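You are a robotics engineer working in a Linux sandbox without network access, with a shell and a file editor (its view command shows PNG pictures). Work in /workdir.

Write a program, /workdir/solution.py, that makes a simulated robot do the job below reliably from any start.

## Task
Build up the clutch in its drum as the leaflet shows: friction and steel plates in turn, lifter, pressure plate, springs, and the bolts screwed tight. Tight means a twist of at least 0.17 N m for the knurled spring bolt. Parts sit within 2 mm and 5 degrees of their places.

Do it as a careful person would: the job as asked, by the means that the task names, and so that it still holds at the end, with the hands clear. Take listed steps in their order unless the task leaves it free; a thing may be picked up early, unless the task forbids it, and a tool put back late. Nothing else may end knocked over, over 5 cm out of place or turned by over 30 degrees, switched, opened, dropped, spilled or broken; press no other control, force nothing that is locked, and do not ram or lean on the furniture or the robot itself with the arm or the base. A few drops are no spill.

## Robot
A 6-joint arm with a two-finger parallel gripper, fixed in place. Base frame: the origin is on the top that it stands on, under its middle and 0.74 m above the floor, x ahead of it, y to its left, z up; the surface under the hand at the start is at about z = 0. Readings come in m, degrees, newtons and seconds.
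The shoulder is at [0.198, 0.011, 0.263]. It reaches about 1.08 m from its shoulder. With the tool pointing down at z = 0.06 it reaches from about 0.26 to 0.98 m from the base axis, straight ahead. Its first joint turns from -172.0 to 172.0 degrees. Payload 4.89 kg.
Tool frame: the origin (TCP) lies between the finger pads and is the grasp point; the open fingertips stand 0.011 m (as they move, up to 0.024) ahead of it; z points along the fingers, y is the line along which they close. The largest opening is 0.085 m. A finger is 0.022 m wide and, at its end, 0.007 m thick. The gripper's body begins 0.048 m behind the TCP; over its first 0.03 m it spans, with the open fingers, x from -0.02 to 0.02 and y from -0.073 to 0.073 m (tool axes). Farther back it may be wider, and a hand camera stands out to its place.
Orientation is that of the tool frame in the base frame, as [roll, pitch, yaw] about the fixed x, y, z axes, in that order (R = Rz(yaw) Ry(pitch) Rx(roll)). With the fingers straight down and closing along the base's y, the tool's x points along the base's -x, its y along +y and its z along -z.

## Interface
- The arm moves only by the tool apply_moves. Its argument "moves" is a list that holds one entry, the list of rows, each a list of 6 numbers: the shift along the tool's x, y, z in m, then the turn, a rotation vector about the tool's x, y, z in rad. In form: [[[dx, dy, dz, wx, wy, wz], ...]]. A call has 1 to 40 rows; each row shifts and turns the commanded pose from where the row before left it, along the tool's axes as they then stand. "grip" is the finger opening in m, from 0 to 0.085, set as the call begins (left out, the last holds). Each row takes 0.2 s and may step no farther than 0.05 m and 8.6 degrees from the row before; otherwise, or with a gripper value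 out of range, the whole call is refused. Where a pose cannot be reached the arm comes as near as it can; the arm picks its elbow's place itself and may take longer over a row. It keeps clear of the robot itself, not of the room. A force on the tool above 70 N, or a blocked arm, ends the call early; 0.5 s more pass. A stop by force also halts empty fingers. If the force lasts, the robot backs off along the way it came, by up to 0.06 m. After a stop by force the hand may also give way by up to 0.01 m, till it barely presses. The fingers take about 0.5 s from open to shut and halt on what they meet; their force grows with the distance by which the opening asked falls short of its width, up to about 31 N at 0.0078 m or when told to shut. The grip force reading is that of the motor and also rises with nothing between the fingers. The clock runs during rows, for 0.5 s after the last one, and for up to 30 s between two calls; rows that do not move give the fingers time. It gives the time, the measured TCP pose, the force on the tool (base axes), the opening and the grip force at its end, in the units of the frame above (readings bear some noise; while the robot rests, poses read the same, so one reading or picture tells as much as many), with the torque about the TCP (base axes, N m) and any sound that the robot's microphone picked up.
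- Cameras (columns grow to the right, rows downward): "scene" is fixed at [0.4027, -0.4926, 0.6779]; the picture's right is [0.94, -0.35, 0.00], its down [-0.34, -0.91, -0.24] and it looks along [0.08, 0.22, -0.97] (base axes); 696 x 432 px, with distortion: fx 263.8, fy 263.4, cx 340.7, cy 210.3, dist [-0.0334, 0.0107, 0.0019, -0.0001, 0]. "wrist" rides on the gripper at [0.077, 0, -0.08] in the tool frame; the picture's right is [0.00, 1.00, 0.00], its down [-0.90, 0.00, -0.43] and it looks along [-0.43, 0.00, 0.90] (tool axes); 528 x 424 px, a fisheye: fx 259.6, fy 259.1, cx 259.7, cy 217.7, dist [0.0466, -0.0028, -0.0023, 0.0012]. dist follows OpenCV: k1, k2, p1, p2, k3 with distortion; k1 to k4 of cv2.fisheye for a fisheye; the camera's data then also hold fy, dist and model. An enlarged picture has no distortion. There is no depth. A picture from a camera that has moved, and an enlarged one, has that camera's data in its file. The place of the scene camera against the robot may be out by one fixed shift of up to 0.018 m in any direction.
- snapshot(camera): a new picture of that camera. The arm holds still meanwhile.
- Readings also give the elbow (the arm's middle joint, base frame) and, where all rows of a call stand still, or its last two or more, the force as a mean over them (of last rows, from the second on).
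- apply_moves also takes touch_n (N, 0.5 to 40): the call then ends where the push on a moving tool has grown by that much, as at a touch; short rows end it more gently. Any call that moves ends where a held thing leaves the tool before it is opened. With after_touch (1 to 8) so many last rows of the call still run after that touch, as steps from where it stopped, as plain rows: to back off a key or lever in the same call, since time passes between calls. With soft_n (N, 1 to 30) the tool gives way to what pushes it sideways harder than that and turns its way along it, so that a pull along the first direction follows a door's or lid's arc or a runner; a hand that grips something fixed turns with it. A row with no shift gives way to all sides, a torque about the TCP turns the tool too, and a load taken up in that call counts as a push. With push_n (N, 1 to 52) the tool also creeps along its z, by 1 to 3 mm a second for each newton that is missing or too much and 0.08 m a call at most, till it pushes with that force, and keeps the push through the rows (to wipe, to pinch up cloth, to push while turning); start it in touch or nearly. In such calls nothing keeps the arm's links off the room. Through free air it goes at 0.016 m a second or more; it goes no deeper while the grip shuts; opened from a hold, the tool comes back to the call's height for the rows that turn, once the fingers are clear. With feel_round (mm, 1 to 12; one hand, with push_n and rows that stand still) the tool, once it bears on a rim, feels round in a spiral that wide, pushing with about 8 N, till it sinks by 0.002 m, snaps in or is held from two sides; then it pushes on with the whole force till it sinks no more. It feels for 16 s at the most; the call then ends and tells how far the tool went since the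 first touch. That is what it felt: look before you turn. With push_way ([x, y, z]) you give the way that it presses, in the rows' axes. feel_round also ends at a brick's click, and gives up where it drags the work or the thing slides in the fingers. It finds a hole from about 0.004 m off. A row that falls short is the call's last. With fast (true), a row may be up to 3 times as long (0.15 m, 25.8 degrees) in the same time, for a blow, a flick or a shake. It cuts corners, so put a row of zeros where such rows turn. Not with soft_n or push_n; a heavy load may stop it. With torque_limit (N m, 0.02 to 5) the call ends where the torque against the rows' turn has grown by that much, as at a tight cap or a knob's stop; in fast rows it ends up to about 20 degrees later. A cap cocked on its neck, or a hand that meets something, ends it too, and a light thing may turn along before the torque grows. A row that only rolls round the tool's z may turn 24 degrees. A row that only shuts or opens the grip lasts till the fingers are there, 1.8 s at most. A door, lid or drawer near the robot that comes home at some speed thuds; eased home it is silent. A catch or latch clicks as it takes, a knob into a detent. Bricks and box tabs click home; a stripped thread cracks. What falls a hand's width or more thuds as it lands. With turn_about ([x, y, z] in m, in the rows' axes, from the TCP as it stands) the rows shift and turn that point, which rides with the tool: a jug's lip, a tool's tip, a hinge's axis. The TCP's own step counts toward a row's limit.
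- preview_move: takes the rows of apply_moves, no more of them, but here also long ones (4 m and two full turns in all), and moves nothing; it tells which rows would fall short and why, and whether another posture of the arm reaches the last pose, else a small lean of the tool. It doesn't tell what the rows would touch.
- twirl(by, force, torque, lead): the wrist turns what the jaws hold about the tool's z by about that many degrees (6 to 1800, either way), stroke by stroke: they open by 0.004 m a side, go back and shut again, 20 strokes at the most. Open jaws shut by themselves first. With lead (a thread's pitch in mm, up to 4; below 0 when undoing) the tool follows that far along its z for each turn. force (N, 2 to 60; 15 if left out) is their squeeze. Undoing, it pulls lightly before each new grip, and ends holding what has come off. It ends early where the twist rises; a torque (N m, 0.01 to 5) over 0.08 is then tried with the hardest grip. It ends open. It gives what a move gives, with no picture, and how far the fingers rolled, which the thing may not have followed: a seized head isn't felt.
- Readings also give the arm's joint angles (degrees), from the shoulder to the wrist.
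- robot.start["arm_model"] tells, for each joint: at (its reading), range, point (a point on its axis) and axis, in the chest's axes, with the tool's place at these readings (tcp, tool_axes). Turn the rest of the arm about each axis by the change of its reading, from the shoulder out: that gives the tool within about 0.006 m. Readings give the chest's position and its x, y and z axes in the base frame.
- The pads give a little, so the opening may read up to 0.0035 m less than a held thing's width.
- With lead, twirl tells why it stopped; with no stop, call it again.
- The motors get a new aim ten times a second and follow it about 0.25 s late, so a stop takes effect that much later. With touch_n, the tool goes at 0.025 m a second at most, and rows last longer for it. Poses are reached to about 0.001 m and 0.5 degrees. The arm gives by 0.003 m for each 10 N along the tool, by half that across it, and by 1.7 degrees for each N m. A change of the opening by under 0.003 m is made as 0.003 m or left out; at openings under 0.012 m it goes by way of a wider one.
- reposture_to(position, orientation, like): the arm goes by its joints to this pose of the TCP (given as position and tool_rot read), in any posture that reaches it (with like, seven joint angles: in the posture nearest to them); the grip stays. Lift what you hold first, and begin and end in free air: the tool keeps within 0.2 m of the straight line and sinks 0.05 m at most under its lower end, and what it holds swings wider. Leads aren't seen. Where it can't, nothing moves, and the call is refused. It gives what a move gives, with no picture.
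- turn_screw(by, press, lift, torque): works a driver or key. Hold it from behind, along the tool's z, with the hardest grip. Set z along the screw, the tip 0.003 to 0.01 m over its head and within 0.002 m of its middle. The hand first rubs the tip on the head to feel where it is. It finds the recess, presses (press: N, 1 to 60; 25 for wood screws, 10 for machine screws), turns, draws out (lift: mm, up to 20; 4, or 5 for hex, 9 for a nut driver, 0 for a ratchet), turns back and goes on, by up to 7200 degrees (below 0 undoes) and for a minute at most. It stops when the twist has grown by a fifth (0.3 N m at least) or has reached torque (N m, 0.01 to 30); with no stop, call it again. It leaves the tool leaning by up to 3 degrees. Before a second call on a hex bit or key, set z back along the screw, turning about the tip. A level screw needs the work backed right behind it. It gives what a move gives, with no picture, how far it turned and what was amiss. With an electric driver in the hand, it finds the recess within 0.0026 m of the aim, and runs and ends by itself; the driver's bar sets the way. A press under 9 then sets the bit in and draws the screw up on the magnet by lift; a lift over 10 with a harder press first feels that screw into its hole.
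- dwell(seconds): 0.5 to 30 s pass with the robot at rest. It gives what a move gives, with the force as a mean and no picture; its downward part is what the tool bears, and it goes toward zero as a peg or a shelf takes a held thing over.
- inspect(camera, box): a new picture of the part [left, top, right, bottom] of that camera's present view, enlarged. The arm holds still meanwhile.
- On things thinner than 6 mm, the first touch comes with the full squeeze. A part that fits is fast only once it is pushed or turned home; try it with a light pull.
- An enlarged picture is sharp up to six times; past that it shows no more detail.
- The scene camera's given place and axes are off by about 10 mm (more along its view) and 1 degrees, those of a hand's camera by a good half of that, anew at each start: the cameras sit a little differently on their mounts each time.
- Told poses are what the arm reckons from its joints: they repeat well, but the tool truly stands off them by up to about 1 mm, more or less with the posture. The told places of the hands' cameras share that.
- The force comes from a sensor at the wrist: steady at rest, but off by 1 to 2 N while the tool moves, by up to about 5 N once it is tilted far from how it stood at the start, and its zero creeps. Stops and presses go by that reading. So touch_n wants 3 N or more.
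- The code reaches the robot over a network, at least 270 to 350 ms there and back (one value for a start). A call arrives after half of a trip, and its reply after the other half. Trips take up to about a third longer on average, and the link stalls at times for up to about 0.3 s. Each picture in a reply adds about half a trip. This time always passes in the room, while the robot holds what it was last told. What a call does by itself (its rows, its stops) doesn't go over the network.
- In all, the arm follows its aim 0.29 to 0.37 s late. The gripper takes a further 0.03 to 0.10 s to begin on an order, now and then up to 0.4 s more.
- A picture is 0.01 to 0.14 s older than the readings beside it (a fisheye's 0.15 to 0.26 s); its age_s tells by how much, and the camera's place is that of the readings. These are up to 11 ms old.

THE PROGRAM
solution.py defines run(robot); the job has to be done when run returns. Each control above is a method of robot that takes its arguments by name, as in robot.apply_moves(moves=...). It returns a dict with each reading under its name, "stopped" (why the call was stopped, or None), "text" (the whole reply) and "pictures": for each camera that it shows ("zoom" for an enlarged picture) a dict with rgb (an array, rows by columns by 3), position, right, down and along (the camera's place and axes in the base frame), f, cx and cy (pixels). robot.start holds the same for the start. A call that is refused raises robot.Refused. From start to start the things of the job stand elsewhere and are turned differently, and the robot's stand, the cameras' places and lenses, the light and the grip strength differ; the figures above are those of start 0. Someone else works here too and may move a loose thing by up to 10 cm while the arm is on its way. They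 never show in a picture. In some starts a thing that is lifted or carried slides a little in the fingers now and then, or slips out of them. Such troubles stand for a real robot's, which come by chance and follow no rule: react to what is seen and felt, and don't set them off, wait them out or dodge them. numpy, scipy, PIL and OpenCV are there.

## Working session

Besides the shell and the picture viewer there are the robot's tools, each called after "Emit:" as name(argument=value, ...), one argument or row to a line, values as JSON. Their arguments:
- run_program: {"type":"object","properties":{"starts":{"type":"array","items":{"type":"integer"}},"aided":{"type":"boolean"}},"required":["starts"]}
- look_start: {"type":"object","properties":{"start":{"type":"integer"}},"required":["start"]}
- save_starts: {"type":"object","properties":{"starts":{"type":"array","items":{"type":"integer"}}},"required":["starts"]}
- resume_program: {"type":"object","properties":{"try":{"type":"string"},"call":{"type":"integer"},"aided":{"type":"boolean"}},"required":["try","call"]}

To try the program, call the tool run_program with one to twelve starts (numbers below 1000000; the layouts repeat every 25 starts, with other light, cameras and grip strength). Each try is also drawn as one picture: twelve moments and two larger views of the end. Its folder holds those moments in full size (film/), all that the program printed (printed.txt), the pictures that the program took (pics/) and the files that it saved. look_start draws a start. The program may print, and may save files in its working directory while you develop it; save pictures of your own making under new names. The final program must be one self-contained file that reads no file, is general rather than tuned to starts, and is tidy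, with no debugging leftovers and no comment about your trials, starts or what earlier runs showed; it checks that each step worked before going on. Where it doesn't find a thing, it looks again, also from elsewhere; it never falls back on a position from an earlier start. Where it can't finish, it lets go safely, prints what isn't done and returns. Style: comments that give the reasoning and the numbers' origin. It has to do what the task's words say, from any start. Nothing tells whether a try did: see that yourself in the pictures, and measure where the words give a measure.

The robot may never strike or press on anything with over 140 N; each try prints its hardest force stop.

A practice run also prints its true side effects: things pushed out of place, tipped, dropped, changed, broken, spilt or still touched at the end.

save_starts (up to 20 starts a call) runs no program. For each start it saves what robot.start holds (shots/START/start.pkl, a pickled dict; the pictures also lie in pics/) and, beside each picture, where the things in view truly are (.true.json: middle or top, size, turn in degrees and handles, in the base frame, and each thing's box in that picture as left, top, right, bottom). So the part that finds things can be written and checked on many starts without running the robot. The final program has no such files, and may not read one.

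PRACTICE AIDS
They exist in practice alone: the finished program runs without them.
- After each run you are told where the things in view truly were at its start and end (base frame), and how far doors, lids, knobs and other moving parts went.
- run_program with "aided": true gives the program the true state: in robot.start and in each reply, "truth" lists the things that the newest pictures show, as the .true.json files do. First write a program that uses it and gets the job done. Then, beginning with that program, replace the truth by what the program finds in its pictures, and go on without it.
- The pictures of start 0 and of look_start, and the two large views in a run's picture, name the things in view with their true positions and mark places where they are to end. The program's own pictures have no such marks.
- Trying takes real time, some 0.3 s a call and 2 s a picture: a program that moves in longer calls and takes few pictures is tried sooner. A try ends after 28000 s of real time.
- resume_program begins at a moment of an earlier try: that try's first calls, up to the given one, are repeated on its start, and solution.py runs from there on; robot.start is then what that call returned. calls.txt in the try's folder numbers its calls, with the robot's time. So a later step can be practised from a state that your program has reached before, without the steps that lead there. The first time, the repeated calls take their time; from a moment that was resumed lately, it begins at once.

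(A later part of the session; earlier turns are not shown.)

Emit:
run_program(
  starts=[100,101,102,103,105,111,114,115,116,117,118,119],
)

```text
start 100: the program ran to its end; ended at 2035 s after 694 calls; force stops 0; side effects: none; picture: runs/042_start100/film.png
truly, at the start (base frame, m): friction plate middle [0.734, -0.191, 0.016], turned -168.0 degrees; steel plate middle [0.9, -0.155, 0.015], turned -157.0 degrees; friction plate middle [0.769, -0.356, 0.016], turned -146.0 degrees; steel plate middle [0.935, -0.319, 0.015], turned -135.0 degrees; friction plate middle [0.3, -0.379, 0.016], turned -136.0 degrees; clutch lifter middle [0.544, -0.401, 0.01], turned 163.0 degrees; pressure plate middle [0.108, -0.376, 0.016], turned -176.0 degrees; clutch spring middle [0.055, -0.249, 0.008], turned 79.0 degrees; clutch spring middle [0.29, -0.039, 0.008], turned -142.0 degrees; clutch spring middle [0.279, -0.263, 0.008], turned -134.0 degrees; knurled spring bolt middle [0.497, -0.102, 0.012], turned 83.0 degrees; knurled spring bolt middle [0.166, -0.153, 0.02], turned -124.0 degrees; knurled spring bolt middle [0.397, -0.192, 0.012], turned -87.0 degrees; ribbed drip mat middle [0.3, -0.379, 0.007], turned 180.0 degrees; spray can middle [-0.1, -0.61, 0.105], turned -156.0 degrees; leaflet middle [0.516, -0.577, 0.133], turned 180.0 degrees
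truly, at the end (base frame, m): friction plate middle [0.5, -0.26, 0.042], turned 90.0 degrees; friction plate middle [0.5, -0.26, 0.052], turned 90.0 degrees; steel plate middle [0.5, -0.26, 0.05], turned 0.0 degrees; friction plate middle [0.5, -0.26, 0.047], turned 135.0 degrees; clutch lifter middle [0.5, -0.26, 0.055], turned -124.0 degrees; pressure plate middle [0.501, -0.26, 0.06], turned 180.0 degrees; clutch spring middle [0.474, -0.245, 0.061], turned -164.0 degrees; clutch spring middle [0.526, -0.245, 0.061], turned 89.0 degrees; clutch spring middle [0.5, -0.289, 0.061], turned -108.0 degrees; knurled spring bolt middle [0.526, -0.245, 0.072], turned 3.0 degrees; knurled spring bolt middle [0.5, -0.29, 0.072], turned 96.0 degrees; knurled spring bolt middle [0.474, -0.245, 0.072], turned -168.0 degrees; leaflet middle [0.516, -0.577, 0.133], turned 180.0 degrees; ribbed drip mat middle [0.3, -0.379, 0.007], turned -180.0 degrees; small parts stand middle [0.242, -0.185, 0.015], turned -177.0 degrees; ribbed drip mat middle [0.834, -0.255, 0.007], turned -168.0 degrees
The clutch is built up and its bolts are tight.

start 101: the program ran to its end; ended at 449 s after 160 calls; force stops 0; side effects: none; picture: runs/042_start101/film.png
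truly, at the start (base frame, m): friction plate middle [0.747, -0.251, 0.016], turned -161.0 degrees; steel plate middle [0.908, -0.196, 0.015], turned -150.0 degrees; friction plate middle [0.802, -0.41, 0.016], turned -139.0 degrees; steel plate middle [0.963, -0.354, 0.015], turned -128.0 degrees; friction plate middle [0.35, -0.429, 0.016], turned -136.0 degrees; clutch lifter middle [0.547, -0.461, 0.014], turned 13.0 degrees; pressure plate middle [0.152, -0.477, 0.016], turned 159.0 degrees; clutch spring middle [0.244, -0.331, 0.008], turned 105.0 degrees; clutch spring middle [0.179, -0.33, 0.008], turned 103.0 degrees; clutch spring middle [0.503, -0.117, 0.008], turned -131.0 degrees; knurled spring bolt middle [0.28, -0.273, 0.02], turned 55.0 degrees; knurled spring bolt middle [0.425, -0.232, 0.012], turned 167.0 degrees; knurled spring bolt middle [0.189, -0.251, 0.02], turned 151.0 degrees; small parts stand middle [0.295, -0.25, 0.015], turned -180.0 degrees
truly, at the end (base frame, m): friction plate middle [0.55, -0.31, 0.042], turned 90.0 degrees; steel plate middle [0.908, -0.196, 0.015], turned -150.0 degrees; friction plate middle [0.802, -0.41, 0.016], turned -139.0 degrees; steel plate middle [0.963, -0.354, 0.015], turned -128.0 degrees; friction plate middle [0.35, -0.429, 0.016], turned -136.0 degrees; clutch lifter middle [0.547, -0.461, 0.014], turned 13.0 degrees; pressure plate middle [0.152, -0.477, 0.016], turned 159.0 degrees; clutch spring middle [0.244, -0.331, 0.008], turned 105.0 degrees; clutch spring middle [0.179, -0.33, 0.008], turned 103.0 degrees; clutch spring middle [0.503, -0.117, 0.008], turned -131.0 degrees; knurled spring bolt middle [0.28, -0.273, 0.02], turned 55.0 degrees; knurled spring bolt middle [0.425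, -0.232, 0.012], turned 167.0 degrees; knurled spring bolt middle [0.189, -0.251, 0.02], turned 151.0 degrees; ribbed drip mat middle [0.35, -0.429, 0.007], turned 180.0 degrees; leaflet middle [0.543, -0.625, 0.133], turned 180.0 degrees; small parts stand middle [0.295, -0.25, 0.015], turned -180.0 degrees
Setback: the hand does not get at the steel plate.
Setback: the hand does not get at the steel plate.
Setback: the hand does not get at the steel plate.
Setback: the hand does not get at the steel plate.
Setback: the hand does not get at the steel plate.
Setback: the hand does not get at the steel plate.
Setback: the hand does not get at the steel plate.
Setback: the hand does not get at the steel plate.
Setback: the hand does not get at the steel plate.
Setback: the hand does not get at the steel plate.
Not done: fitting a steel plate, fitting a friction plate, fitting a steel plate, fitting a friction plate, fitting a lifter, fitting a pressure plate, fitting a spring, fitting a spring, fitting a spring, fitting a bolt, fitting a bolt, fitting a bolt, tightening a bolt, tightening a bolt, tightening a bolt.

start 102: the program ran to its end; ended at 1793 s after 566 calls; force stops 0; side effects: none; picture: runs/042_start102/film.png
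truly, at the start (base frame, m): friction plate middle [0.739, -0.148, 0.016], turned -178.0 degrees; steel plate middle [0.909, -0.141, 0.015], turned -167.0 degrees; friction plate middle [0.746, -0.315, 0.016], turned -156.0 degrees; steel plate middle [0.916, -0.309, 0.015], turned -145.0 degrees; friction plate middle [0.337, -0.422, 0.016], turned -133.0 degrees; clutch lifter middle [0.181, -0.174, 0.014], turned 175.0 degrees; pressure plate middle [0.079, -0.455, 0.016], turned 9.0 degrees; clutch spring middle [0.196, -0.404, 0.008], turned 27.0 degrees; clutch spring middle [0.565, -0.443, 0.008], turned -47.0 degrees; clutch spring middle [0.55, -0.17, 0.008], turned 30.0 degrees; knurled spring bolt middle [0.38, -0.273, 0.02], turned 132.0 degrees; knurled spring bolt middle [0.425, -0.135, 0.012], turned 29.0 degrees; knurled spring bolt middle [0.176, -0.279, 0.02], turned 161.0 degrees; ribbed drip mat middle [0.337, -0.422, 0.007], turned -177.0 degrees; leaflet middle [0.55, -0.624, 0.133], turned 180.0 degrees; small parts stand middle [0.28, -0.256, 0.015], turned -179.0 degrees
truly, at the end (base frame, m): friction plate middle [0.55, -0.31, 0.052], turned 90.0 degrees; steel plate middle [0.55, -0.31, 0.045], turned 0.0 degrees; friction plate middle [0.55, -0.31, 0.047], turned 45.0 degrees; friction plate middle [0.55, -0.309, 0.042], turned 135.0 degrees; clutch lifter middle [0.55, -0.31, 0.055], turned -62.0 degrees; pressure plate middle [0.55, -0.31, 0.06], turned -60.0 degrees; clutch spring middle [0.524, -0.295, 0.061], turned 104.0 degrees; clutch spring middle [0.576, -0.295, 0.061], turned -75.0 degrees; clutch spring middle [0.55, -0.34, 0.061], turned 170.0 degrees; knurled spring bolt middle [0.576, -0.295, 0.072], turned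 -177.0 degrees; knurled spring bolt middle [0.524, -0.295, 0.071], turned 146.0 degrees; knurled spring bolt middle [0.55, -0.34, 0.072], turned -103.0 degrees; leaflet middle [0.55, -0.624, 0.133], turned 180.0 degrees; ribbed drip mat middle [0.827, -0.228, 0.007], turned -178.0 degrees; ribbed drip mat middle [0.337, -0.422, 0.007], turned -177.0 degrees; small parts stand middle [0.28, -0.256, 0.015], turned -179.0 degrees
The clutch is built up and its bolts are tight.

start 103: the program ran to its end; ended at 1866 s after 619 calls; force stops 0; side effects: none; picture: runs/042_start103/film.png
truly, at the start (base frame, m): friction plate middle [0.15, 0.698, 0.016], turned -101.0 degrees; steel plate middle [0.182, 0.865, 0.015], turned -90.0 degrees; friction plate middle [0.315, 0.666, 0.016], turned -79.0 degrees; steel plate middle [0.347, 0.833, 0.015], turned -68.0 degrees; friction plate middle [0.429, 0.25, 0.016], turned -46.0 degrees; clutch lifter middle [0.23, 0.357, 0.014], turned -168.0 degrees; pressure plate middle [0.407, 0.024, 0.016], turned 75.0 degrees; clutch spring middle [0.47, 0.481, 0.008], turned 10.0 degrees; clutch spring middle [0.092, 0.469, 0.008], turned -14.0 degrees; clutch spring middle [0.181, 0.378, 0.008], turned -84.0 degrees; knurled spring bolt middle [0.116, 0.189, 0.012], turned 35.0 degrees; knurled spring bolt middle [0.254, 0.31, 0.02], turned 154.0 degrees; knurled spring bolt middle [0.074, 0.361, 0.012], turned -140.0 degrees; ribbed drip mat middle [0.429, 0.25, 0.007], turned -90.0 degrees; small parts stand middle [0.26, 0.189, 0.015], turned -93.0 degrees; spray can middle [0.66, -0.15, 0.105], turned -66.0 degrees
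truly, at the end (base frame, m): friction plate middle [0.31, 0.451, 0.052], turned 180.0 degrees; friction plate middle [0.31, 0.45, 0.042], turned -90.0 degrees; steel plate middle [0.31, 0.45, 0.045], turned 135.0 degrees; friction plate middle [0.31, 0.45, 0.047], turned -135.0 degrees; clutch lifter middle [0.31, 0.45, 0.055], turned -110.0 degrees; pressure plate middle [0.31, 0.451, 0.06], turned -90.0 degrees; clutch spring middle [0.34, 0.45, 0.061], turned 90.0 degrees; clutch spring middle [0.295, 0.477, 0.061], turned -152.0 degrees; clutch spring middle [0.295, 0.424, 0.061], turned 104.0 degrees; knurled spring bolt middle [0.295, 0.424, 0.071], turned 83.0 degrees; knurled spring bolt middle [0.295, 0.476, 0.071], turned -133.0 degrees; knurled spring bolt middle [0.34, 0.45, 0.071], turned 65.0 degrees; leaflet middle [0.624, 0.45, 0.133], turned -90.0 degrees; ribbed drip mat middle [0.429, 0.25, 0.007], turned -90.0 degrees; ribbed drip mat middle [0.249, 0.765, 0.007], turned -101.0 degrees; small parts stand middle [0.26, 0.189, 0.015], turned -93.0 degrees
Setback: the part left the fingers.
The clutch is built up and its bolts are tight.

start 105: the program ran to its end; ended at 1927 s after 661 calls; force stops 0; side effects: none; picture: runs/042_start105/film.png
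truly, at the start (base frame, m): friction plate middle [0.137, 0.745, 0.016], turned -102.0 degrees; steel plate middle [0.174, 0.911, 0.015], turned -91.0 degrees; friction plate middle [0.301, 0.709, 0.016], turned -80.0 degrees; steel plate middle [0.338, 0.875, 0.015], turned -69.0 degrees; friction plate middle [0.364, 0.283, 0.016], turned -49.0 degrees; clutch lifter middle [0.417, 0.397, 0.01], turned -153.0 degrees; pressure plate middle [0.403, 0.032, 0.016], turned 156.0 degrees; clutch spring middle [0.405, 0.506, 0.008], turned 138.0 degrees; clutch spring middle [0.065, 0.315, 0.008], turned -133.0 degrees; clutch spring middle [0.094, 0.491, 0.008], turned 30.0 degrees; knurled spring bolt middle [0.396, 0.42, 0.012], turned 129.0 degrees; knurled spring bolt middle [0.098, 0.143, 0.012], turned 132.0 degrees; knurled spring bolt middle [0.231, 0.305, 0.021], turned -31.0 degrees
truly, at the end (base frame, m): friction plate middle [0.26, 0.5, 0.042], turned -180.0 degrees; steel plate middle [0.261, 0.5, 0.05], turned -90.0 degrees; friction plate middle [0.26, 0.5, 0.047], turned -135.0 degrees; friction plate middle [0.26, 0.5, 0.052], turned -135.0 degrees; clutch lifter middle [0.26, 0.5, 0.055], turned -142.0 degrees; pressure plate middle [0.26, 0.5, 0.06], turned 150.0 degrees; clutch spring middle [0.245, 0.474, 0.061], turned 121.0 degrees; clutch spring middle [0.29, 0.5, 0.061], turned 90.0 degrees; clutch spring middle [0.245, 0.526, 0.061], turned 30.0 degrees; knurled spring bolt middle [0.245, 0.526, 0.072], turned -42.0 degrees; knurled spring bolt middle [0.245, 0.474, 0.072], turned 83.0 degrees; knurled spring bolt middle [0.29, 0.5, 0.072], turned 16.0 degrees; leaflet middle [0.574, 0.5, 0.133], turned -90.0 degrees; ribbed drip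 mat middle [0.238, 0.81, 0.007], turned -102.0 degrees; ribbed drip mat middle [0.364, 0.283, 0.007], turned -93.0 degrees; small parts stand middle [0.2, 0.245, 0.015], turned -90.0 degrees
Setback: a pressure plate is not where it was seen.
Setback: no free way for the arm.
The clutch is built up and its bolts are tight.

start 111: the program ran to its end; ended at 1894 s after 645 calls; force stops 0; side effects: none; picture: runs/042_start111/film.png
truly, at the start (base frame, m): friction plate middle [0.395, -0.031, 0.016], turned -46.0 degrees; steel plate middle [0.277, 0.091, 0.015], turned -35.0 degrees; friction plate middle [0.515, 0.086, 0.016], turned -24.0 degrees; steel plate middle [0.397, 0.208, 0.015], turned -13.0 degrees; friction plate middle [0.803, -0.201, 0.016], turned -3.0 degrees; clutch lifter middle [0.354, -0.125, 0.014], turned 90.0 degrees; pressure plate middle [0.901, -0.479, 0.016], turned 98.0 degrees; clutch spring middle [0.776, -0.397, 0.016], turned -110.0 degrees; clutch spring middle [0.947, -0.128, 0.008], turned 111.0 degrees; clutch spring middle [0.432, -0.369, 0.008], turned 79.0 degrees; knurled spring bolt middle [0.533, -0.268, 0.012], turned 53.0 degrees; knurled spring bolt middle [0.446, -0.257, 0.012], turned -30.0 degrees; knurled spring bolt middle [0.465, -0.319, 0.012], turned -106.0 degrees; small parts stand middle [0.711, -0.357, 0.015], turned -45.0 degrees; ribbed drip mat middle [0.803, -0.201, 0.007], turned -47.0 degrees
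truly, at the end (base frame, m): friction plate middle [0.572, -0.134, 0.052], turned -45.0 degrees; friction plate middle [0.573, -0.135, 0.042], turned 0.0 degrees; steel plate middle [0.573, -0.135, 0.045], turned 0.0 degrees; friction plate middle [0.572, -0.134, 0.047], turned 0.0 degrees; clutch lifter middle [0.573, -0.134, 0.055], turned -165.0 degrees; pressure plate middle [0.572, -0.134, 0.06], turned -165.0 degrees; clutch spring middle [0.544, -0.126, 0.061], turned -148.0 degrees; clutch spring middle [0.58, -0.163, 0.061], turned -167.0 degrees; clutch spring middle [0.594, -0.113, 0.061], turned -53.0 degrees; knurled spring bolt middle [0.544, -0.127, 0.071], turned 141.0 degrees; knurled spring bolt middle [0.581, -0.163, 0.071], turned 171.0 degrees; knurled spring bolt middle [0.594, -0.113, 0.071], turned 155.0 degrees; ribbed drip mat middle [0.803, -0.201, 0.007], turned -47.0 degrees; small parts stand middle [0.711, -0.357, 0.015], turned -45.0 degrees; leaflet middle [0.795, 0.087, 0.133], turned -45.0 degrees; ribbed drip mat middle [0.396, 0.088, 0.007], turned -46.0 degrees
The clutch is built up and its bolts are tight.

start 114: the program ran to its end; ended at 1834 s after 591 calls; force stops 0; side effects: none; picture: runs/042_start114/film.png
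truly, at the start (base frame, m): friction plate middle [0.364, 0.004, 0.016], turned -48.0 degrees; steel plate middle [0.249, 0.13, 0.015], turned -37.0 degrees; friction plate middle [0.488, 0.118, 0.016], turned -26.0 degrees; steel plate middle [0.373, 0.243, 0.015], turned -15.0 degrees; friction plate middle [0.788, -0.206, 0.016], turned -3.0 degrees; clutch lifter middle [0.62, -0.428, 0.014], turned 25.0 degrees; pressure plate middle [1.039, -0.256, 0.016], turned -178.0 degrees; clutch spring middle [0.656, -0.157, 0.018], turned 145.0 degrees; clutch spring middle [0.563, -0.232, 0.018], turned 93.0 degrees; clutch spring middle [0.805, -0.404, 0.016], turned -9.0 degrees; knurled spring bolt middle [0.846, -0.45, 0.012], turned 69.0 degrees; knurled spring bolt middle [0.557, -0.469, 0.012], turned -147.0 degrees; knurled spring bolt middle [0.646, -0.574, 0.012], turned 70.0 degrees; ribbed drip mat middle [0.368, 0.124, 0.007], turned -48.0 degrees; leaflet middle [0.795, 0.088, 0.133], turned -45.0 degrees
truly, at the end (base frame, m): friction plate middle [0.573, -0.134, 0.052], turned -135.0 degrees; friction plate middle [0.573, -0.134, 0.042], turned 0.0 degrees; steel plate middle [0.573, -0.134, 0.045], turned 0.0 degrees; friction plate middle [0.573, -0.134, 0.047], turned 0.0 degrees; clutch lifter middle [0.573, -0.134, 0.055], turned 11.0 degrees; pressure plate middle [0.572, -0.134, 0.06], turned -44.0 degrees; clutch spring middle [0.581, -0.163, 0.061], turned -167.0 degrees; clutch spring middle [0.543, -0.127, 0.061], turned -27.0 degrees; clutch spring middle [0.593, -0.113, 0.061], turned -47.0 degrees; knurled spring bolt middle [0.581, -0.163, 0.071], turned -162.0 degrees; knurled spring bolt middle [0.594, -0.113, 0.072],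 turned -172.0 degrees; knurled spring bolt middle [0.544, -0.126, 0.071], turned 170.0 degrees; ribbed drip mat middle [0.788, -0.206, 0.007], turned -47.0 degrees; small parts stand middle [0.706, -0.358, 0.015], turned -45.0 degrees; leaflet middle [0.795, 0.088, 0.133], turned -45.0 degrees
The clutch is built up and its bolts are tight.

start 115: the program ran to its end; ended at 1945 s after 642 calls; force stops 0; side effects: none; picture: runs/042_start115/film.png
truly, at the start (base frame, m): friction plate middle [0.366, -0.032, 0.016], turned -52.0 degrees; steel plate middle [0.262, 0.103, 0.015], turned -41.0 degrees; friction plate middle [0.499, 0.072, 0.016], turned -30.0 degrees; steel plate middle [0.394, 0.206, 0.015], turned -19.0 degrees; friction plate middle [0.798, -0.191, 0.016], turned -1.0 degrees; clutch lifter middle [0.83, -0.488, 0.014], turned -30.0 degrees; pressure plate middle [0.936, -0.385, 0.016], turned -137.0 degrees; clutch spring middle [0.731, -0.047, 0.008], turned -109.0 degrees; clutch spring middle [0.628, -0.226, 0.008], turned -32.0 degrees; clutch spring middle [0.713, -0.342, 0.016], turned 151.0 degrees; knurled spring bolt middle [0.64, -0.547, 0.012], turned 162.0 degrees; knurled spring bolt middle [0.664, -0.101, 0.022], turned 37.0 degrees; knurled spring bolt middle [0.708, -0.251, 0.017], turned 71.0 degrees; ribbed drip mat middle [0.38, 0.087, 0.007], turned -52.0 degrees
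truly, at the end (base frame, m): friction plate middle [0.572, -0.134, 0.052], turned 45.0 degrees; friction plate middle [0.573, -0.134, 0.042], turned 0.0 degrees; friction plate middle [0.573, -0.134, 0.047], turned 0.0 degrees; clutch lifter middle [0.573, -0.134, 0.055], turned 64.0 degrees; pressure plate middle [0.573, -0.134, 0.06], turned -45.0 degrees; clutch spring middle [0.593, -0.113, 0.061], turned 135.0 degrees; clutch spring middle [0.58, -0.163, 0.061], turned -166.0 degrees; clutch spring middle [0.543, -0.126, 0.061], turned -153.0 degrees; knurled spring bolt middle [0.594, -0.113, 0.071], turned -173.0 degrees; knurled spring bolt middle [0.581, -0.163, 0.071], turned -170.0 degrees; knurled spring bolt middle [0.544, -0.126, 0.071], turned -82.0 degrees; small parts stand middle [0.711, -0.357, 0.015], turned -45.0 degrees; ribbed drip mat middle [0.798, -0.191, 0.007], turned -45.0 degrees; leaflet middle [0.795, 0.088, 0.133], turned -45.0 degrees; ribbed drip mat middle [0.38, 0.087, 0.007], turned -52.0 degrees
The clutch is built up and its bolts are tight.

start 116: the program ran to its end; ended at 1975 s after 675 calls; force stops 0; side effects: none; picture: runs/042_start116/film.png
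truly, at the start (base frame, m): friction plate middle [0.828, -0.158, 0.016], turned 179.0 degrees; steel plate middle [0.998, -0.162, 0.015], turned -170.0 degrees; friction plate middle [0.824, -0.326, 0.016], turned -159.0 degrees; steel plate middle [0.994, -0.33, 0.015], turned -148.0 degrees; friction plate middle [0.387, -0.373, 0.016], turned -141.0 degrees; clutch lifter middle [0.702, -0.197, 0.014], turned 38.0 degrees; pressure plate middle [0.151, -0.453, 0.016], turned 23.0 degrees; clutch spring middle [0.371, -0.247, 0.016], turned 65.0 degrees; clutch spring middle [0.641, -0.378, 0.008], turned -97.0 degrees; clutch spring middle [0.425, -0.16, 0.016], turned -149.0 degrees; knurled spring bolt middle [0.261, -0.202, 0.02], turned -159.0 degrees; knurled spring bolt middle [0.202, -0.173, 0.012], turned 41.0 degrees; knurled spring bolt middle [0.329, -0.08, 0.012], turned 95.0 degrees; small parts stand middle [0.369, -0.202, 0.015], turned 176.0 degrees
truly, at the end (base frame, m): friction plate middle [0.6, -0.26, 0.052], turned 0.0 degrees; friction plate middle [0.6, -0.26, 0.042], turned 45.0 degrees; steel plate middle [0.6, -0.26, 0.05], turned 0.0 degrees; friction plate middle [0.6, -0.26, 0.047], turned 45.0 degrees; clutch lifter middle [0.6, -0.26, 0.055], turned 83.0 degrees; pressure plate middle [0.6, -0.26, 0.06], turned -179.0 degrees; clutch spring middle [0.601, -0.29, 0.061], turned 1.0 degrees; clutch spring middle [0.626, -0.245, 0.061], turned -59.0 degrees; clutch spring middle [0.575, -0.245, 0.061], turned 57.0 degrees; knurled spring bolt middle [0.626, -0.245, 0.072], turned 13.0 degrees; knurled spring bolt middle [0.574, -0.245, 0.072], turned 138.0 degrees; knurled spring bolt middle [0.6, -0.29, 0.072], turned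 95.0 degrees; leaflet middle [0.6, -0.574, 0.133], turned 180.0 degrees; ribbed drip mat middle [0.387, -0.373, 0.007], turned 175.0 degrees; ribbed drip mat middle [0.911, -0.244, 0.007], turned 179.0 degrees; small parts stand middle [0.369, -0.202, 0.015], turned 176.0 degrees
The clutch is built up and its bolts are tight.

start 117: the program ran to its end; ended at 2046 s after 670 calls; force stops 0; side effects: none; picture: runs/042_start117/film.png
truly, at the start (base frame, m): friction plate middle [0.683, 0.388, 0.016], turned -125.0 degrees; steel plate middle [0.78, 0.527, 0.015], turned -114.0 degrees; friction plate middle [0.82, 0.291, 0.016], turned -103.0 degrees; steel plate middle [0.918, 0.431, 0.015], turned -92.0 degrees; friction plate middle [0.551, -0.056, 0.016], turned -91.0 degrees; clutch lifter middle [0.366, 0.153, 0.014], turned -8.0 degrees; pressure plate middle [0.407, -0.227, 0.016], turned -43.0 degrees; clutch spring middle [0.413, -0.107, 0.008], turned 40.0 degrees; clutch spring middle [0.528, 0.046, 0.008], turned 132.0 degrees; clutch spring middle [0.525, 0.144, 0.018], turned 45.0 degrees; knurled spring bolt middle [0.266, 0.148, 0.012], turned -158.0 degrees; knurled spring bolt middle [0.318, 0.109, 0.012], turned -62.0 degrees; knurled spring bolt middle [0.41, 0.026, 0.02], turned -147.0 degrees; ribbed drip mat middle [0.551, -0.056, 0.007], turned -135.0 degrees; small parts stand middle [0.385, 0.032, 0.015], turned -135.0 degrees; leaflet middle [0.83, -0.052, 0.133], turned -135.0 degrees
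truly, at the end (base frame, m): friction plate middle [0.608, 0.17, 0.042], turned 135.0 degrees; friction plate middle [0.608, 0.17, 0.047], turned 90.0 degrees; friction plate middle [0.607, 0.17, 0.052], turned -180.0 degrees; clutch lifter middle [0.608, 0.17, 0.055], turned -94.0 degrees; pressure plate middle [0.608, 0.17, 0.06], turned 105.0 degrees; clutch spring middle [0.629, 0.149, 0.061], turned -165.0 degrees; clutch spring middle [0.616, 0.2, 0.061], turned 92.0 degrees; clutch spring middle [0.579, 0.162, 0.061], turned -43.0 degrees; knurled spring bolt middle [0.629, 0.149, 0.072], turned 150.0 degrees; knurled spring bolt middle [0.579, 0.162, 0.072], turned 6.0 degrees; knurled spring bolt middle [0.616, 0.199, 0.072], turned 48.0 degrees; leaflet middle [0.83, -0.052, 0.133], turned -135.0 degrees; ribbed drip mat middle [0.551, -0.056, 0.007], turned -135.0 degrees; ribbed drip mat middle [0.8, 0.409, 0.007], turned -125.0 degrees; small parts stand middle [0.385, 0.032, 0.015], turned -135.0 degrees
Setback: a lifter is not where it was seen.
Setback: the fingers did not get hold of a spring.
The clutch is built up and its bolts are tight.

start 118: the program ran to its end; ended at 1921 s after 627 calls; force stops 0; side effects: none; picture: runs/042_start118/film.png
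truly, at the start (base frame, m): friction plate middle [0.192, 0.722, 0.016], turned -109.0 degrees; steel plate middle [0.247, 0.883, 0.015], turned -98.0 degrees; friction plate middle [0.35, 0.667, 0.016], turned -87.0 degrees; steel plate middle [0.406, 0.828, 0.015], turned -76.0 degrees; friction plate middle [0.429, 0.25, 0.016], turned -46.0 degrees; clutch lifter middle [0.279, 0.334, 0.01], turned 122.0 degrees; pressure plate middle [0.472, -0.042, 0.016], turned 169.0 degrees; clutch spring middle [0.218, 0.483, 0.015], turned -76.0 degrees; clutch spring middle [0.144, 0.341, 0.008], turned -6.0 degrees; clutch spring middle [0.117, 0.536, 0.008], turned -87.0 degrees; knurled spring bolt middle [0.356, 0.085, 0.012], turned -61.0 degrees; knurled spring bolt middle [0.084, 0.181, 0.012], turned -27.0 degrees; knurled spring bolt middle [0.462, 0.106, 0.012], turned 165.0 degrees; ribbed drip mat middle [0.429, 0.25, 0.007], turned -90.0 degrees; small parts stand middle [0.246, 0.182, 0.015], turned -93.0 degrees; leaflet middle [0.628, 0.431, 0.133], turned -90.0 degrees
truly, at the end (base frame, m): friction plate middle [0.31, 0.45, 0.052], turned -180.0 degrees; friction plate middle [0.309, 0.45, 0.042], turned 180.0 degrees; friction plate middle [0.31, 0.45, 0.047], turned -45.0 degrees; clutch lifter middle [0.31, 0.45, 0.055], turned -17.0 degrees; pressure plate middle [0.31, 0.45, 0.06], turned 150.0 degrees; clutch spring middle [0.295, 0.424, 0.061], turned -67.0 degrees; clutch spring middle [0.295, 0.476, 0.061], turned -150.0 degrees; clutch spring middle [0.34, 0.45, 0.061], turned 67.0 degrees; knurled spring bolt middle [0.295, 0.476, 0.072], turned -43.0 degrees; knurled spring bolt middle [0.34, 0.45, 0.072], turned -177.0 degrees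; knurled spring bolt middle [0.295, 0.424, 0.072], turned -101.0 degrees; leaflet middle [0.628, 0.431, 0.133], turned -90.0 degrees; ribbed drip mat middle [0.429, 0.25, 0.007], turned -90.0 degrees; ribbed drip mat middle [0.299, 0.775, 0.007], turned -109.0 degrees; small parts stand middle [0.246, 0.182, 0.015], turned -93.0 degrees
The clutch is built up and its bolts are tight.

start 119: the program ran to its end; ended at 1804 s after 580 calls; force stops 0; side effects: none; picture: runs/042_start119/film.png
truly, at the start (base frame, m): friction plate middle [0.223, 0.236, 0.016], turned -3.0 degrees; steel plate middle [0.053, 0.246, 0.015], turned 8.0 degrees; friction plate middle [0.233, 0.404, 0.016], turned 19.0 degrees; steel plate middle [0.063, 0.414, 0.015], turned 30.0 degrees; friction plate middle [0.643, 0.419, 0.016], turned 46.0 degrees; clutch lifter middle [0.549, 0.341, 0.014], turned -122.0 degrees; pressure plate middle [0.916, 0.347, 0.016], turned -91.0 degrees; clutch spring middle [0.404, 0.451, 0.008], turned -59.0 degrees; clutch spring middle [0.41, 0.138, 0.008], turned -76.0 degrees; clutch spring middle [0.728, 0.164, 0.008], turned -11.0 degrees; knurled spring bolt middle [0.595, 0.258, 0.02], turned -113.0 degrees; knurled spring bolt middle [0.691, 0.076, 0.012], turned -87.0 degrees; knurled spring bolt middle [0.689, 0.284, 0.02], turned -23.0 degrees; leaflet middle [0.45, 0.624, 0.133], turned 0.0 degrees; ribbed drip mat middle [0.143, 0.325, 0.007], turned -3.0 degrees; ribbed drip mat middle [0.643, 0.419, 0.007], turned 2.0 degrees
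truly, at the end (base frame, m): friction plate middle [0.45, 0.31, 0.052], turned 0.0 degrees; steel plate middle [0.45, 0.31, 0.05], turned 180.0 degrees; friction plate middle [0.45, 0.31, 0.047], turned 45.0 degrees; friction plate middle [0.45, 0.311, 0.042], turned 135.0 degrees; clutch lifter middle [0.45, 0.31, 0.055], turned -59.0 degrees; pressure plate middle [0.449, 0.31, 0.06], turned 120.0 degrees; clutch spring middle [0.476, 0.295, 0.061], turned -120.0 degrees; clutch spring middle [0.424, 0.295, 0.061], turned -105.0 degrees; clutch spring middle [0.45, 0.34, 0.061], turned -180.0 degrees; knurled spring bolt middle [0.476, 0.295, 0.071], turned -130.0 degrees; knurled spring bolt middle [0.424, 0.295, 0.071], turned 30.0 degrees; knurled spring bolt middle [0.45, 0.34, 0.072], turned 51.0 degrees; ribbed drip mat middle [0.643, 0.419, 0.007], turned 2.0 degrees; leaflet middle [0.45, 0.624, 0.133], turned 0.0 degrees; small parts stand middle [0.705, 0.251, 0.015], turned 0.0 degrees; ribbed drip mat middle [0.143, 0.325, 0.007], turned -3.0 degrees
The clutch is built up and its bolts are tight.
```

```bash
cd /workdir && ls runs/042_start101 && ls runs/042_start101/pics | grep png | tr '\n' ' ' && cut -c1-110 runs/042_start101/calls.txt | sed -n 1,170p | awk '{print}' | grep -n "inspect" | tail -50; cat dev/log.py; cat mont.py
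```

```text
calls.txt
film
film.png
pics
printed.txt
solution.py
000_scene.png 000_wrist.png 002_zoom.png 005_zoom.png 006_zoom.png 009_zoom.png 010_zoom.png 013_zoom.png 014_zoom.png 017_zoom.png 018_zoom.png 021_zoom.png 024_zoom.png 027_zoom.png 030_zoom.png 032_zoom.png 035_zoom.png 037_zoom.png 040_zoom.png 043_zoom.png 046_zoom.png 049_zoom.png 051_zoom.png 054_zoom.png 056_zoom.png 059_zoom.png 061_zoom.png 064_zoom.png 066_zoom.png 069_zoom.png 071_zoom.png 074_zoom.png 076_zoom.png 079_zoom.png 081_zoom.png 084_zoom.png 086_zoom.png 089_zoom.png 091_zoom.png 094_zoom.png 096_zoom.png 099_zoom.png 101_zoom.png 104_zoom.png 106_zoom.png 109_zoom.png 111_zoom.png 114_zoom.png 116_zoom.png 119_zoom.png 121_zoom.png 123_zoom.png 126_zoom.png 129_zoom.png 131_zoom.png 133_zoom.png 136_zoom.png 138_zoom.png 140_zoom.png 142_zoom.png 145_zoom.png 147_zoom.png 149_zoom.png 152_zoom.png 154_zoom.png 156_zoom.png 158_zoom.png 160_zoom.png 163_zoom.png 176_zoom.png 178_zoom.png 180_zoom.png 192_zoom.png 194_zoom.png 42:42 99.5 s inspect
44:44 120.2 s inspect
46:46 124.1 s inspect
48:48 129.0 s inspect
50:50 132.9 s inspect
52:52 139.6 s inspect
54:54 143.4 s inspect
56:56 149.5 s inspect
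58:58 153.3 s inspect
60:60 162.3 s inspect
62:62 166.3 s inspect
64:64 171.0 s inspect
66:66 175.1 s inspect
68:68 180.1 s inspect
70:70 184.0 s inspect
72:72 192.5 s inspect
74:74 197.3 s inspect
76:76 206.3 s inspect
78:78 209.9 s inspect
80:80 219.6 s inspect
82:82 223.7 s inspect
84:84 233.7 s inspect
86:86 237.7 s inspect
88:88 248.9 s inspect
90:90 252.9 s inspect
92:92 262.6 s inspect
94:94 266.5 s inspect
96:96 274.8 s inspect
98:98 279.7 s inspect
100:100 302.6 s inspect
102:102 306.4 s inspect
104:104 314.8 s inspect
106:106 321.9 s inspect
108:108 327.0 s inspect
110:110 332.7 s inspect
112:112 337.6 s inspect
114:114 342.7 s inspect
116:116 349.7 s inspect
118:118 358.2 s inspect
120:120 363.7 s inspect
122:122 367.6 s inspect
124:124 371.4 s inspect
126:126 377.1 s inspect
128:128 381.0 s inspect
130:130 387.0 s inspect
142:142 410.6 s inspect
144:144 416.6 s inspect
146:146 419.7 s inspect
157:157 441.5 s inspect
159:159 445.3 s inspect


# ---- practice-only logging
import pickle, time, traceback
np.set_printoptions(suppress=True, linewidth=200, legacy='1.25')
LOG, TR, LAST = [], [], {}
LF, PF = open('log.txt', 'w'), open('png.bin', 'wb')
def say(*a):
    print(round(LAST.get('t', 0)), f"c{LAST.get('n', 0)} p{len(LOG) - 1}", *a, file=LF, flush=True)
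_print = print
def print(*a, **k):
    _print(*a, **k)
    if 'file' not in k: say('PRINT', *a)
def P(T):
    return None if T is None else f"({T[0,3]/MM:.1f} {T[1,3]/MM:.1f} {T[2,3]/MM:.1f} y{yaw_of(T)/DEG:.0f} t{tilt_of(T)/DEG:.0f})"
def show(v):
    if isinstance(v, np.ndarray): return P(v) if v.shape == (4, 4) else str((v / MM).round(1)) if v.shape == (3,) else f'arr{v.shape}'
    if isinstance(v, Part): return v.kind.name + P(v.pose) + truth_err(v.kind, v.pose)
    if isinstance(v, Kind): return v.name
    if isinstance(v, Move): return f"Move({v.cost:.1f} w{v.grip.width/MM:.0f} g{v.grip.cost:.1f} {show(v.pick)} {show(v.place)})"
    if isinstance(v, Reach): return f"<{v.cost:.1f} lean{180-tilt_of(v.tool)/DEG:.0f} cam{v.tool[2,0]:+.1f} s{v.side} way{v.way[2]:.1f}>"
    if isinstance(v, (list, tuple)): return '[' + ','.join(map(show, v[:4])) + ']' if len(v) < 6 else f'[{len(v)}]'
    if isinstance(v, (float, np.floating)): return f'{v:.4g}'
    if isinstance(v, (bool, np.bool_, int, str, type(None))): return str(v)
    return type(v).__name__
def truth_err(kind, pose):
    key = {'spring': 'clutch spring'}.get(kind.name, kind.name)
    c = carry(pose, [0, 0, {'bolt': -0.0105, 'lifter': 0.001}.get(kind.name, 0)])
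    T = [t for t in TR if key in t['name']]
    if not T: return ''
    t = min(T, key=lambda t: np.linalg.norm(t['centre'] - c))
    return f"{{err {((c - t['centre']) / MM).round(1)} y{t['yaw']:.0f} t{t['tilt']}}}"
def trace(cls, *names, before=False):
    for name in names:
        if not hasattr(cls, name): continue
        def make(f, name):
            def g(self, *a, **k):
                if before: say('>', name, *map(show, a))
                try: r = f(self, *a, **k)
                except Exception as e:
                    say('!', name, type(e).__name__, str(e)[:150], '' if isinstance(e, Trouble) else traceback.format_exc()); raise
                if not before or r is not None: say(' ', name, *([] if before else map(show, a)), '->', show(r))
                return r
            return g
        setattr(cls, name, make(getattr(cls, name), name))
class Spy:
    def __init__(self, robot): self.r = robot; self.start = robot.start; self.Refused = robot.Refused
    def __getattr__(self, name):
        def call(**k):
            r = getattr(self.r, name)(**k); LAST['n'] = LAST.get('n', 0) + 1
            if 't' in r: LAST['t'] = r['t']
            if LAST.get('t', 0) > LAST.get('cap', 4200): raise SystemExit('time cap')
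            if name == 'inspect':
                TR[:] = r.get('truth') or []
                p = dict(r['pictures']['zoom']); png = cv2.imencode('.png', np.asarray(p['rgb'], np.uint8))[1]; p['rgb'] = (PF.tell(), len(png)); PF.write(png.tobytes()); PF.flush()
                if len(LOG) % 20 == 19: dump()
                a = LAST['arm']; LOG.append(dict(pic=p, tool=a.pose.copy(), gap=a.gap, truth=list(TR), q=a.q, n=LAST['n']))
            elif name != 'apply_moves' or r['stopped'] or 'touch_n' in k or len(k['moves'][0]) < 6 and 'grip' in k or 'out of reach' in r['text']:
                say('   .', name, {a: b for a, b in k.items() if a in ('grip', 'by')} or '', (np.array(r['position']) / MM).round(1), 'F', r['contact_force'], 'Tz', r['ft_torque'][2], 'gap', round(r['finger_gap'] / MM, 1), (r['stopped'] or '')[:50], [x for x in r if 'out of reach' in x] or '')
            return r
        return call
_shoot, _arm_init, _bench_init = Camera.shoot, Arm.__init__, Bench.__init__
def shoot(self, target, radius):
    v = _shoot(self, target, radius); b = LAST['bench']
    LOG[-1].update(target=np.array(target), radius=radius, fix=self.fix, by=[f.name for f in traceback.extract_stack() if f.name not in ('g',)][-4:-1], parts=[(p.kind.name, p.pose, p in b.fitted) for p in b.loose + b.fitted])
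    return v
def arm_init(self, robot): _arm_init(self, robot); LAST['arm'] = self
def bench_init(self, *a): _bench_init(self, *a); LAST['bench'] = self
Camera.shoot, Arm.__init__, Bench.__init__ = shoot, arm_init, bench_init
trace(Bench, 'examine')
trace(Bench, 'find_drum', 'gather', 'find_again', 'search', before=True)
if 'Job' in globals():
    trace(Job, 'take', 'put', 'tighten', 'set_down', 'back_down', 'stand_clear', 'coax', before=True)
    trace(Job, 'plan', 'twist')
    _run = run
else:
    def _run(robot):
        arm = Arm(robot); Bench(arm, Camera(arm)).survey()
_insert = Job.insert
def insert(self, reach, seat):
    # injection for testing coax: only where INJECT lists this drum place
    if seat.kind is STEEL and seat.tries <= 2 and seat is self.seats[1] and any(np.linalg.norm(seat.pose[:2, 3] - xy) < 0.005 for xy in INJECT):
        reach = reach._replace(tool=shift(0.001) @ reach.tool @ turn(z=14 * DEG)); say('INJECT')
    return _insert(self, reach, seat)
Job.insert = insert
INJECT = []
def run(robot):
    t0 = time.process_time()
    try: _run(Spy(robot))
    except BaseException: traceback.print_exc(); traceback.print_exc(file=LF)
    b = LAST['bench']
    print('calls', LAST['n'], 'pics', len(LOG), 't', LAST['t'], 'cpu', round(time.process_time() - t0), 'missing', [k.name for k in KINDS if b.missing(k)], 'fixtures', len(b.fixtures), 'MB', __import__('resource').getrusage(0).ru_maxrss // 1000)
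    dump()
def dump():
    b = LAST['bench']
    pickle.dump(dict(L=LOG, drum=b.drum, leaflet=b.leaflet, fixtures={LOW_FIXTURES.index(f): p for f, p in b.fixtures.items()}, fix=b.camera.fix, parts=[(p.kind.name, p.pose, p in b.fitted) for p in b.loose + b.fitted]), open('L.pkl', 'wb'))
import pickle,sys,cv2,numpy as np
ims=[]
for s in map(int,sys.argv[2:]):
    d=pickle.load(open(f'shots/{s}/start.pkl','rb'))
    im=d['pictures']['scene']['rgb'][:,:,::-1].copy()
    im=cv2.resize(im,(696,432))
    cv2.putText(im,str(s),(5,25),0,0.9,(0,255,255),2)
    ims.append(im)
while len(ims)%3: ims.append(ims[0]*0)
cv2.imwrite(sys.argv[1],np.vstack([np.hstack(ims[i:i+3]) for i in range(0,len(ims),3)]))
```

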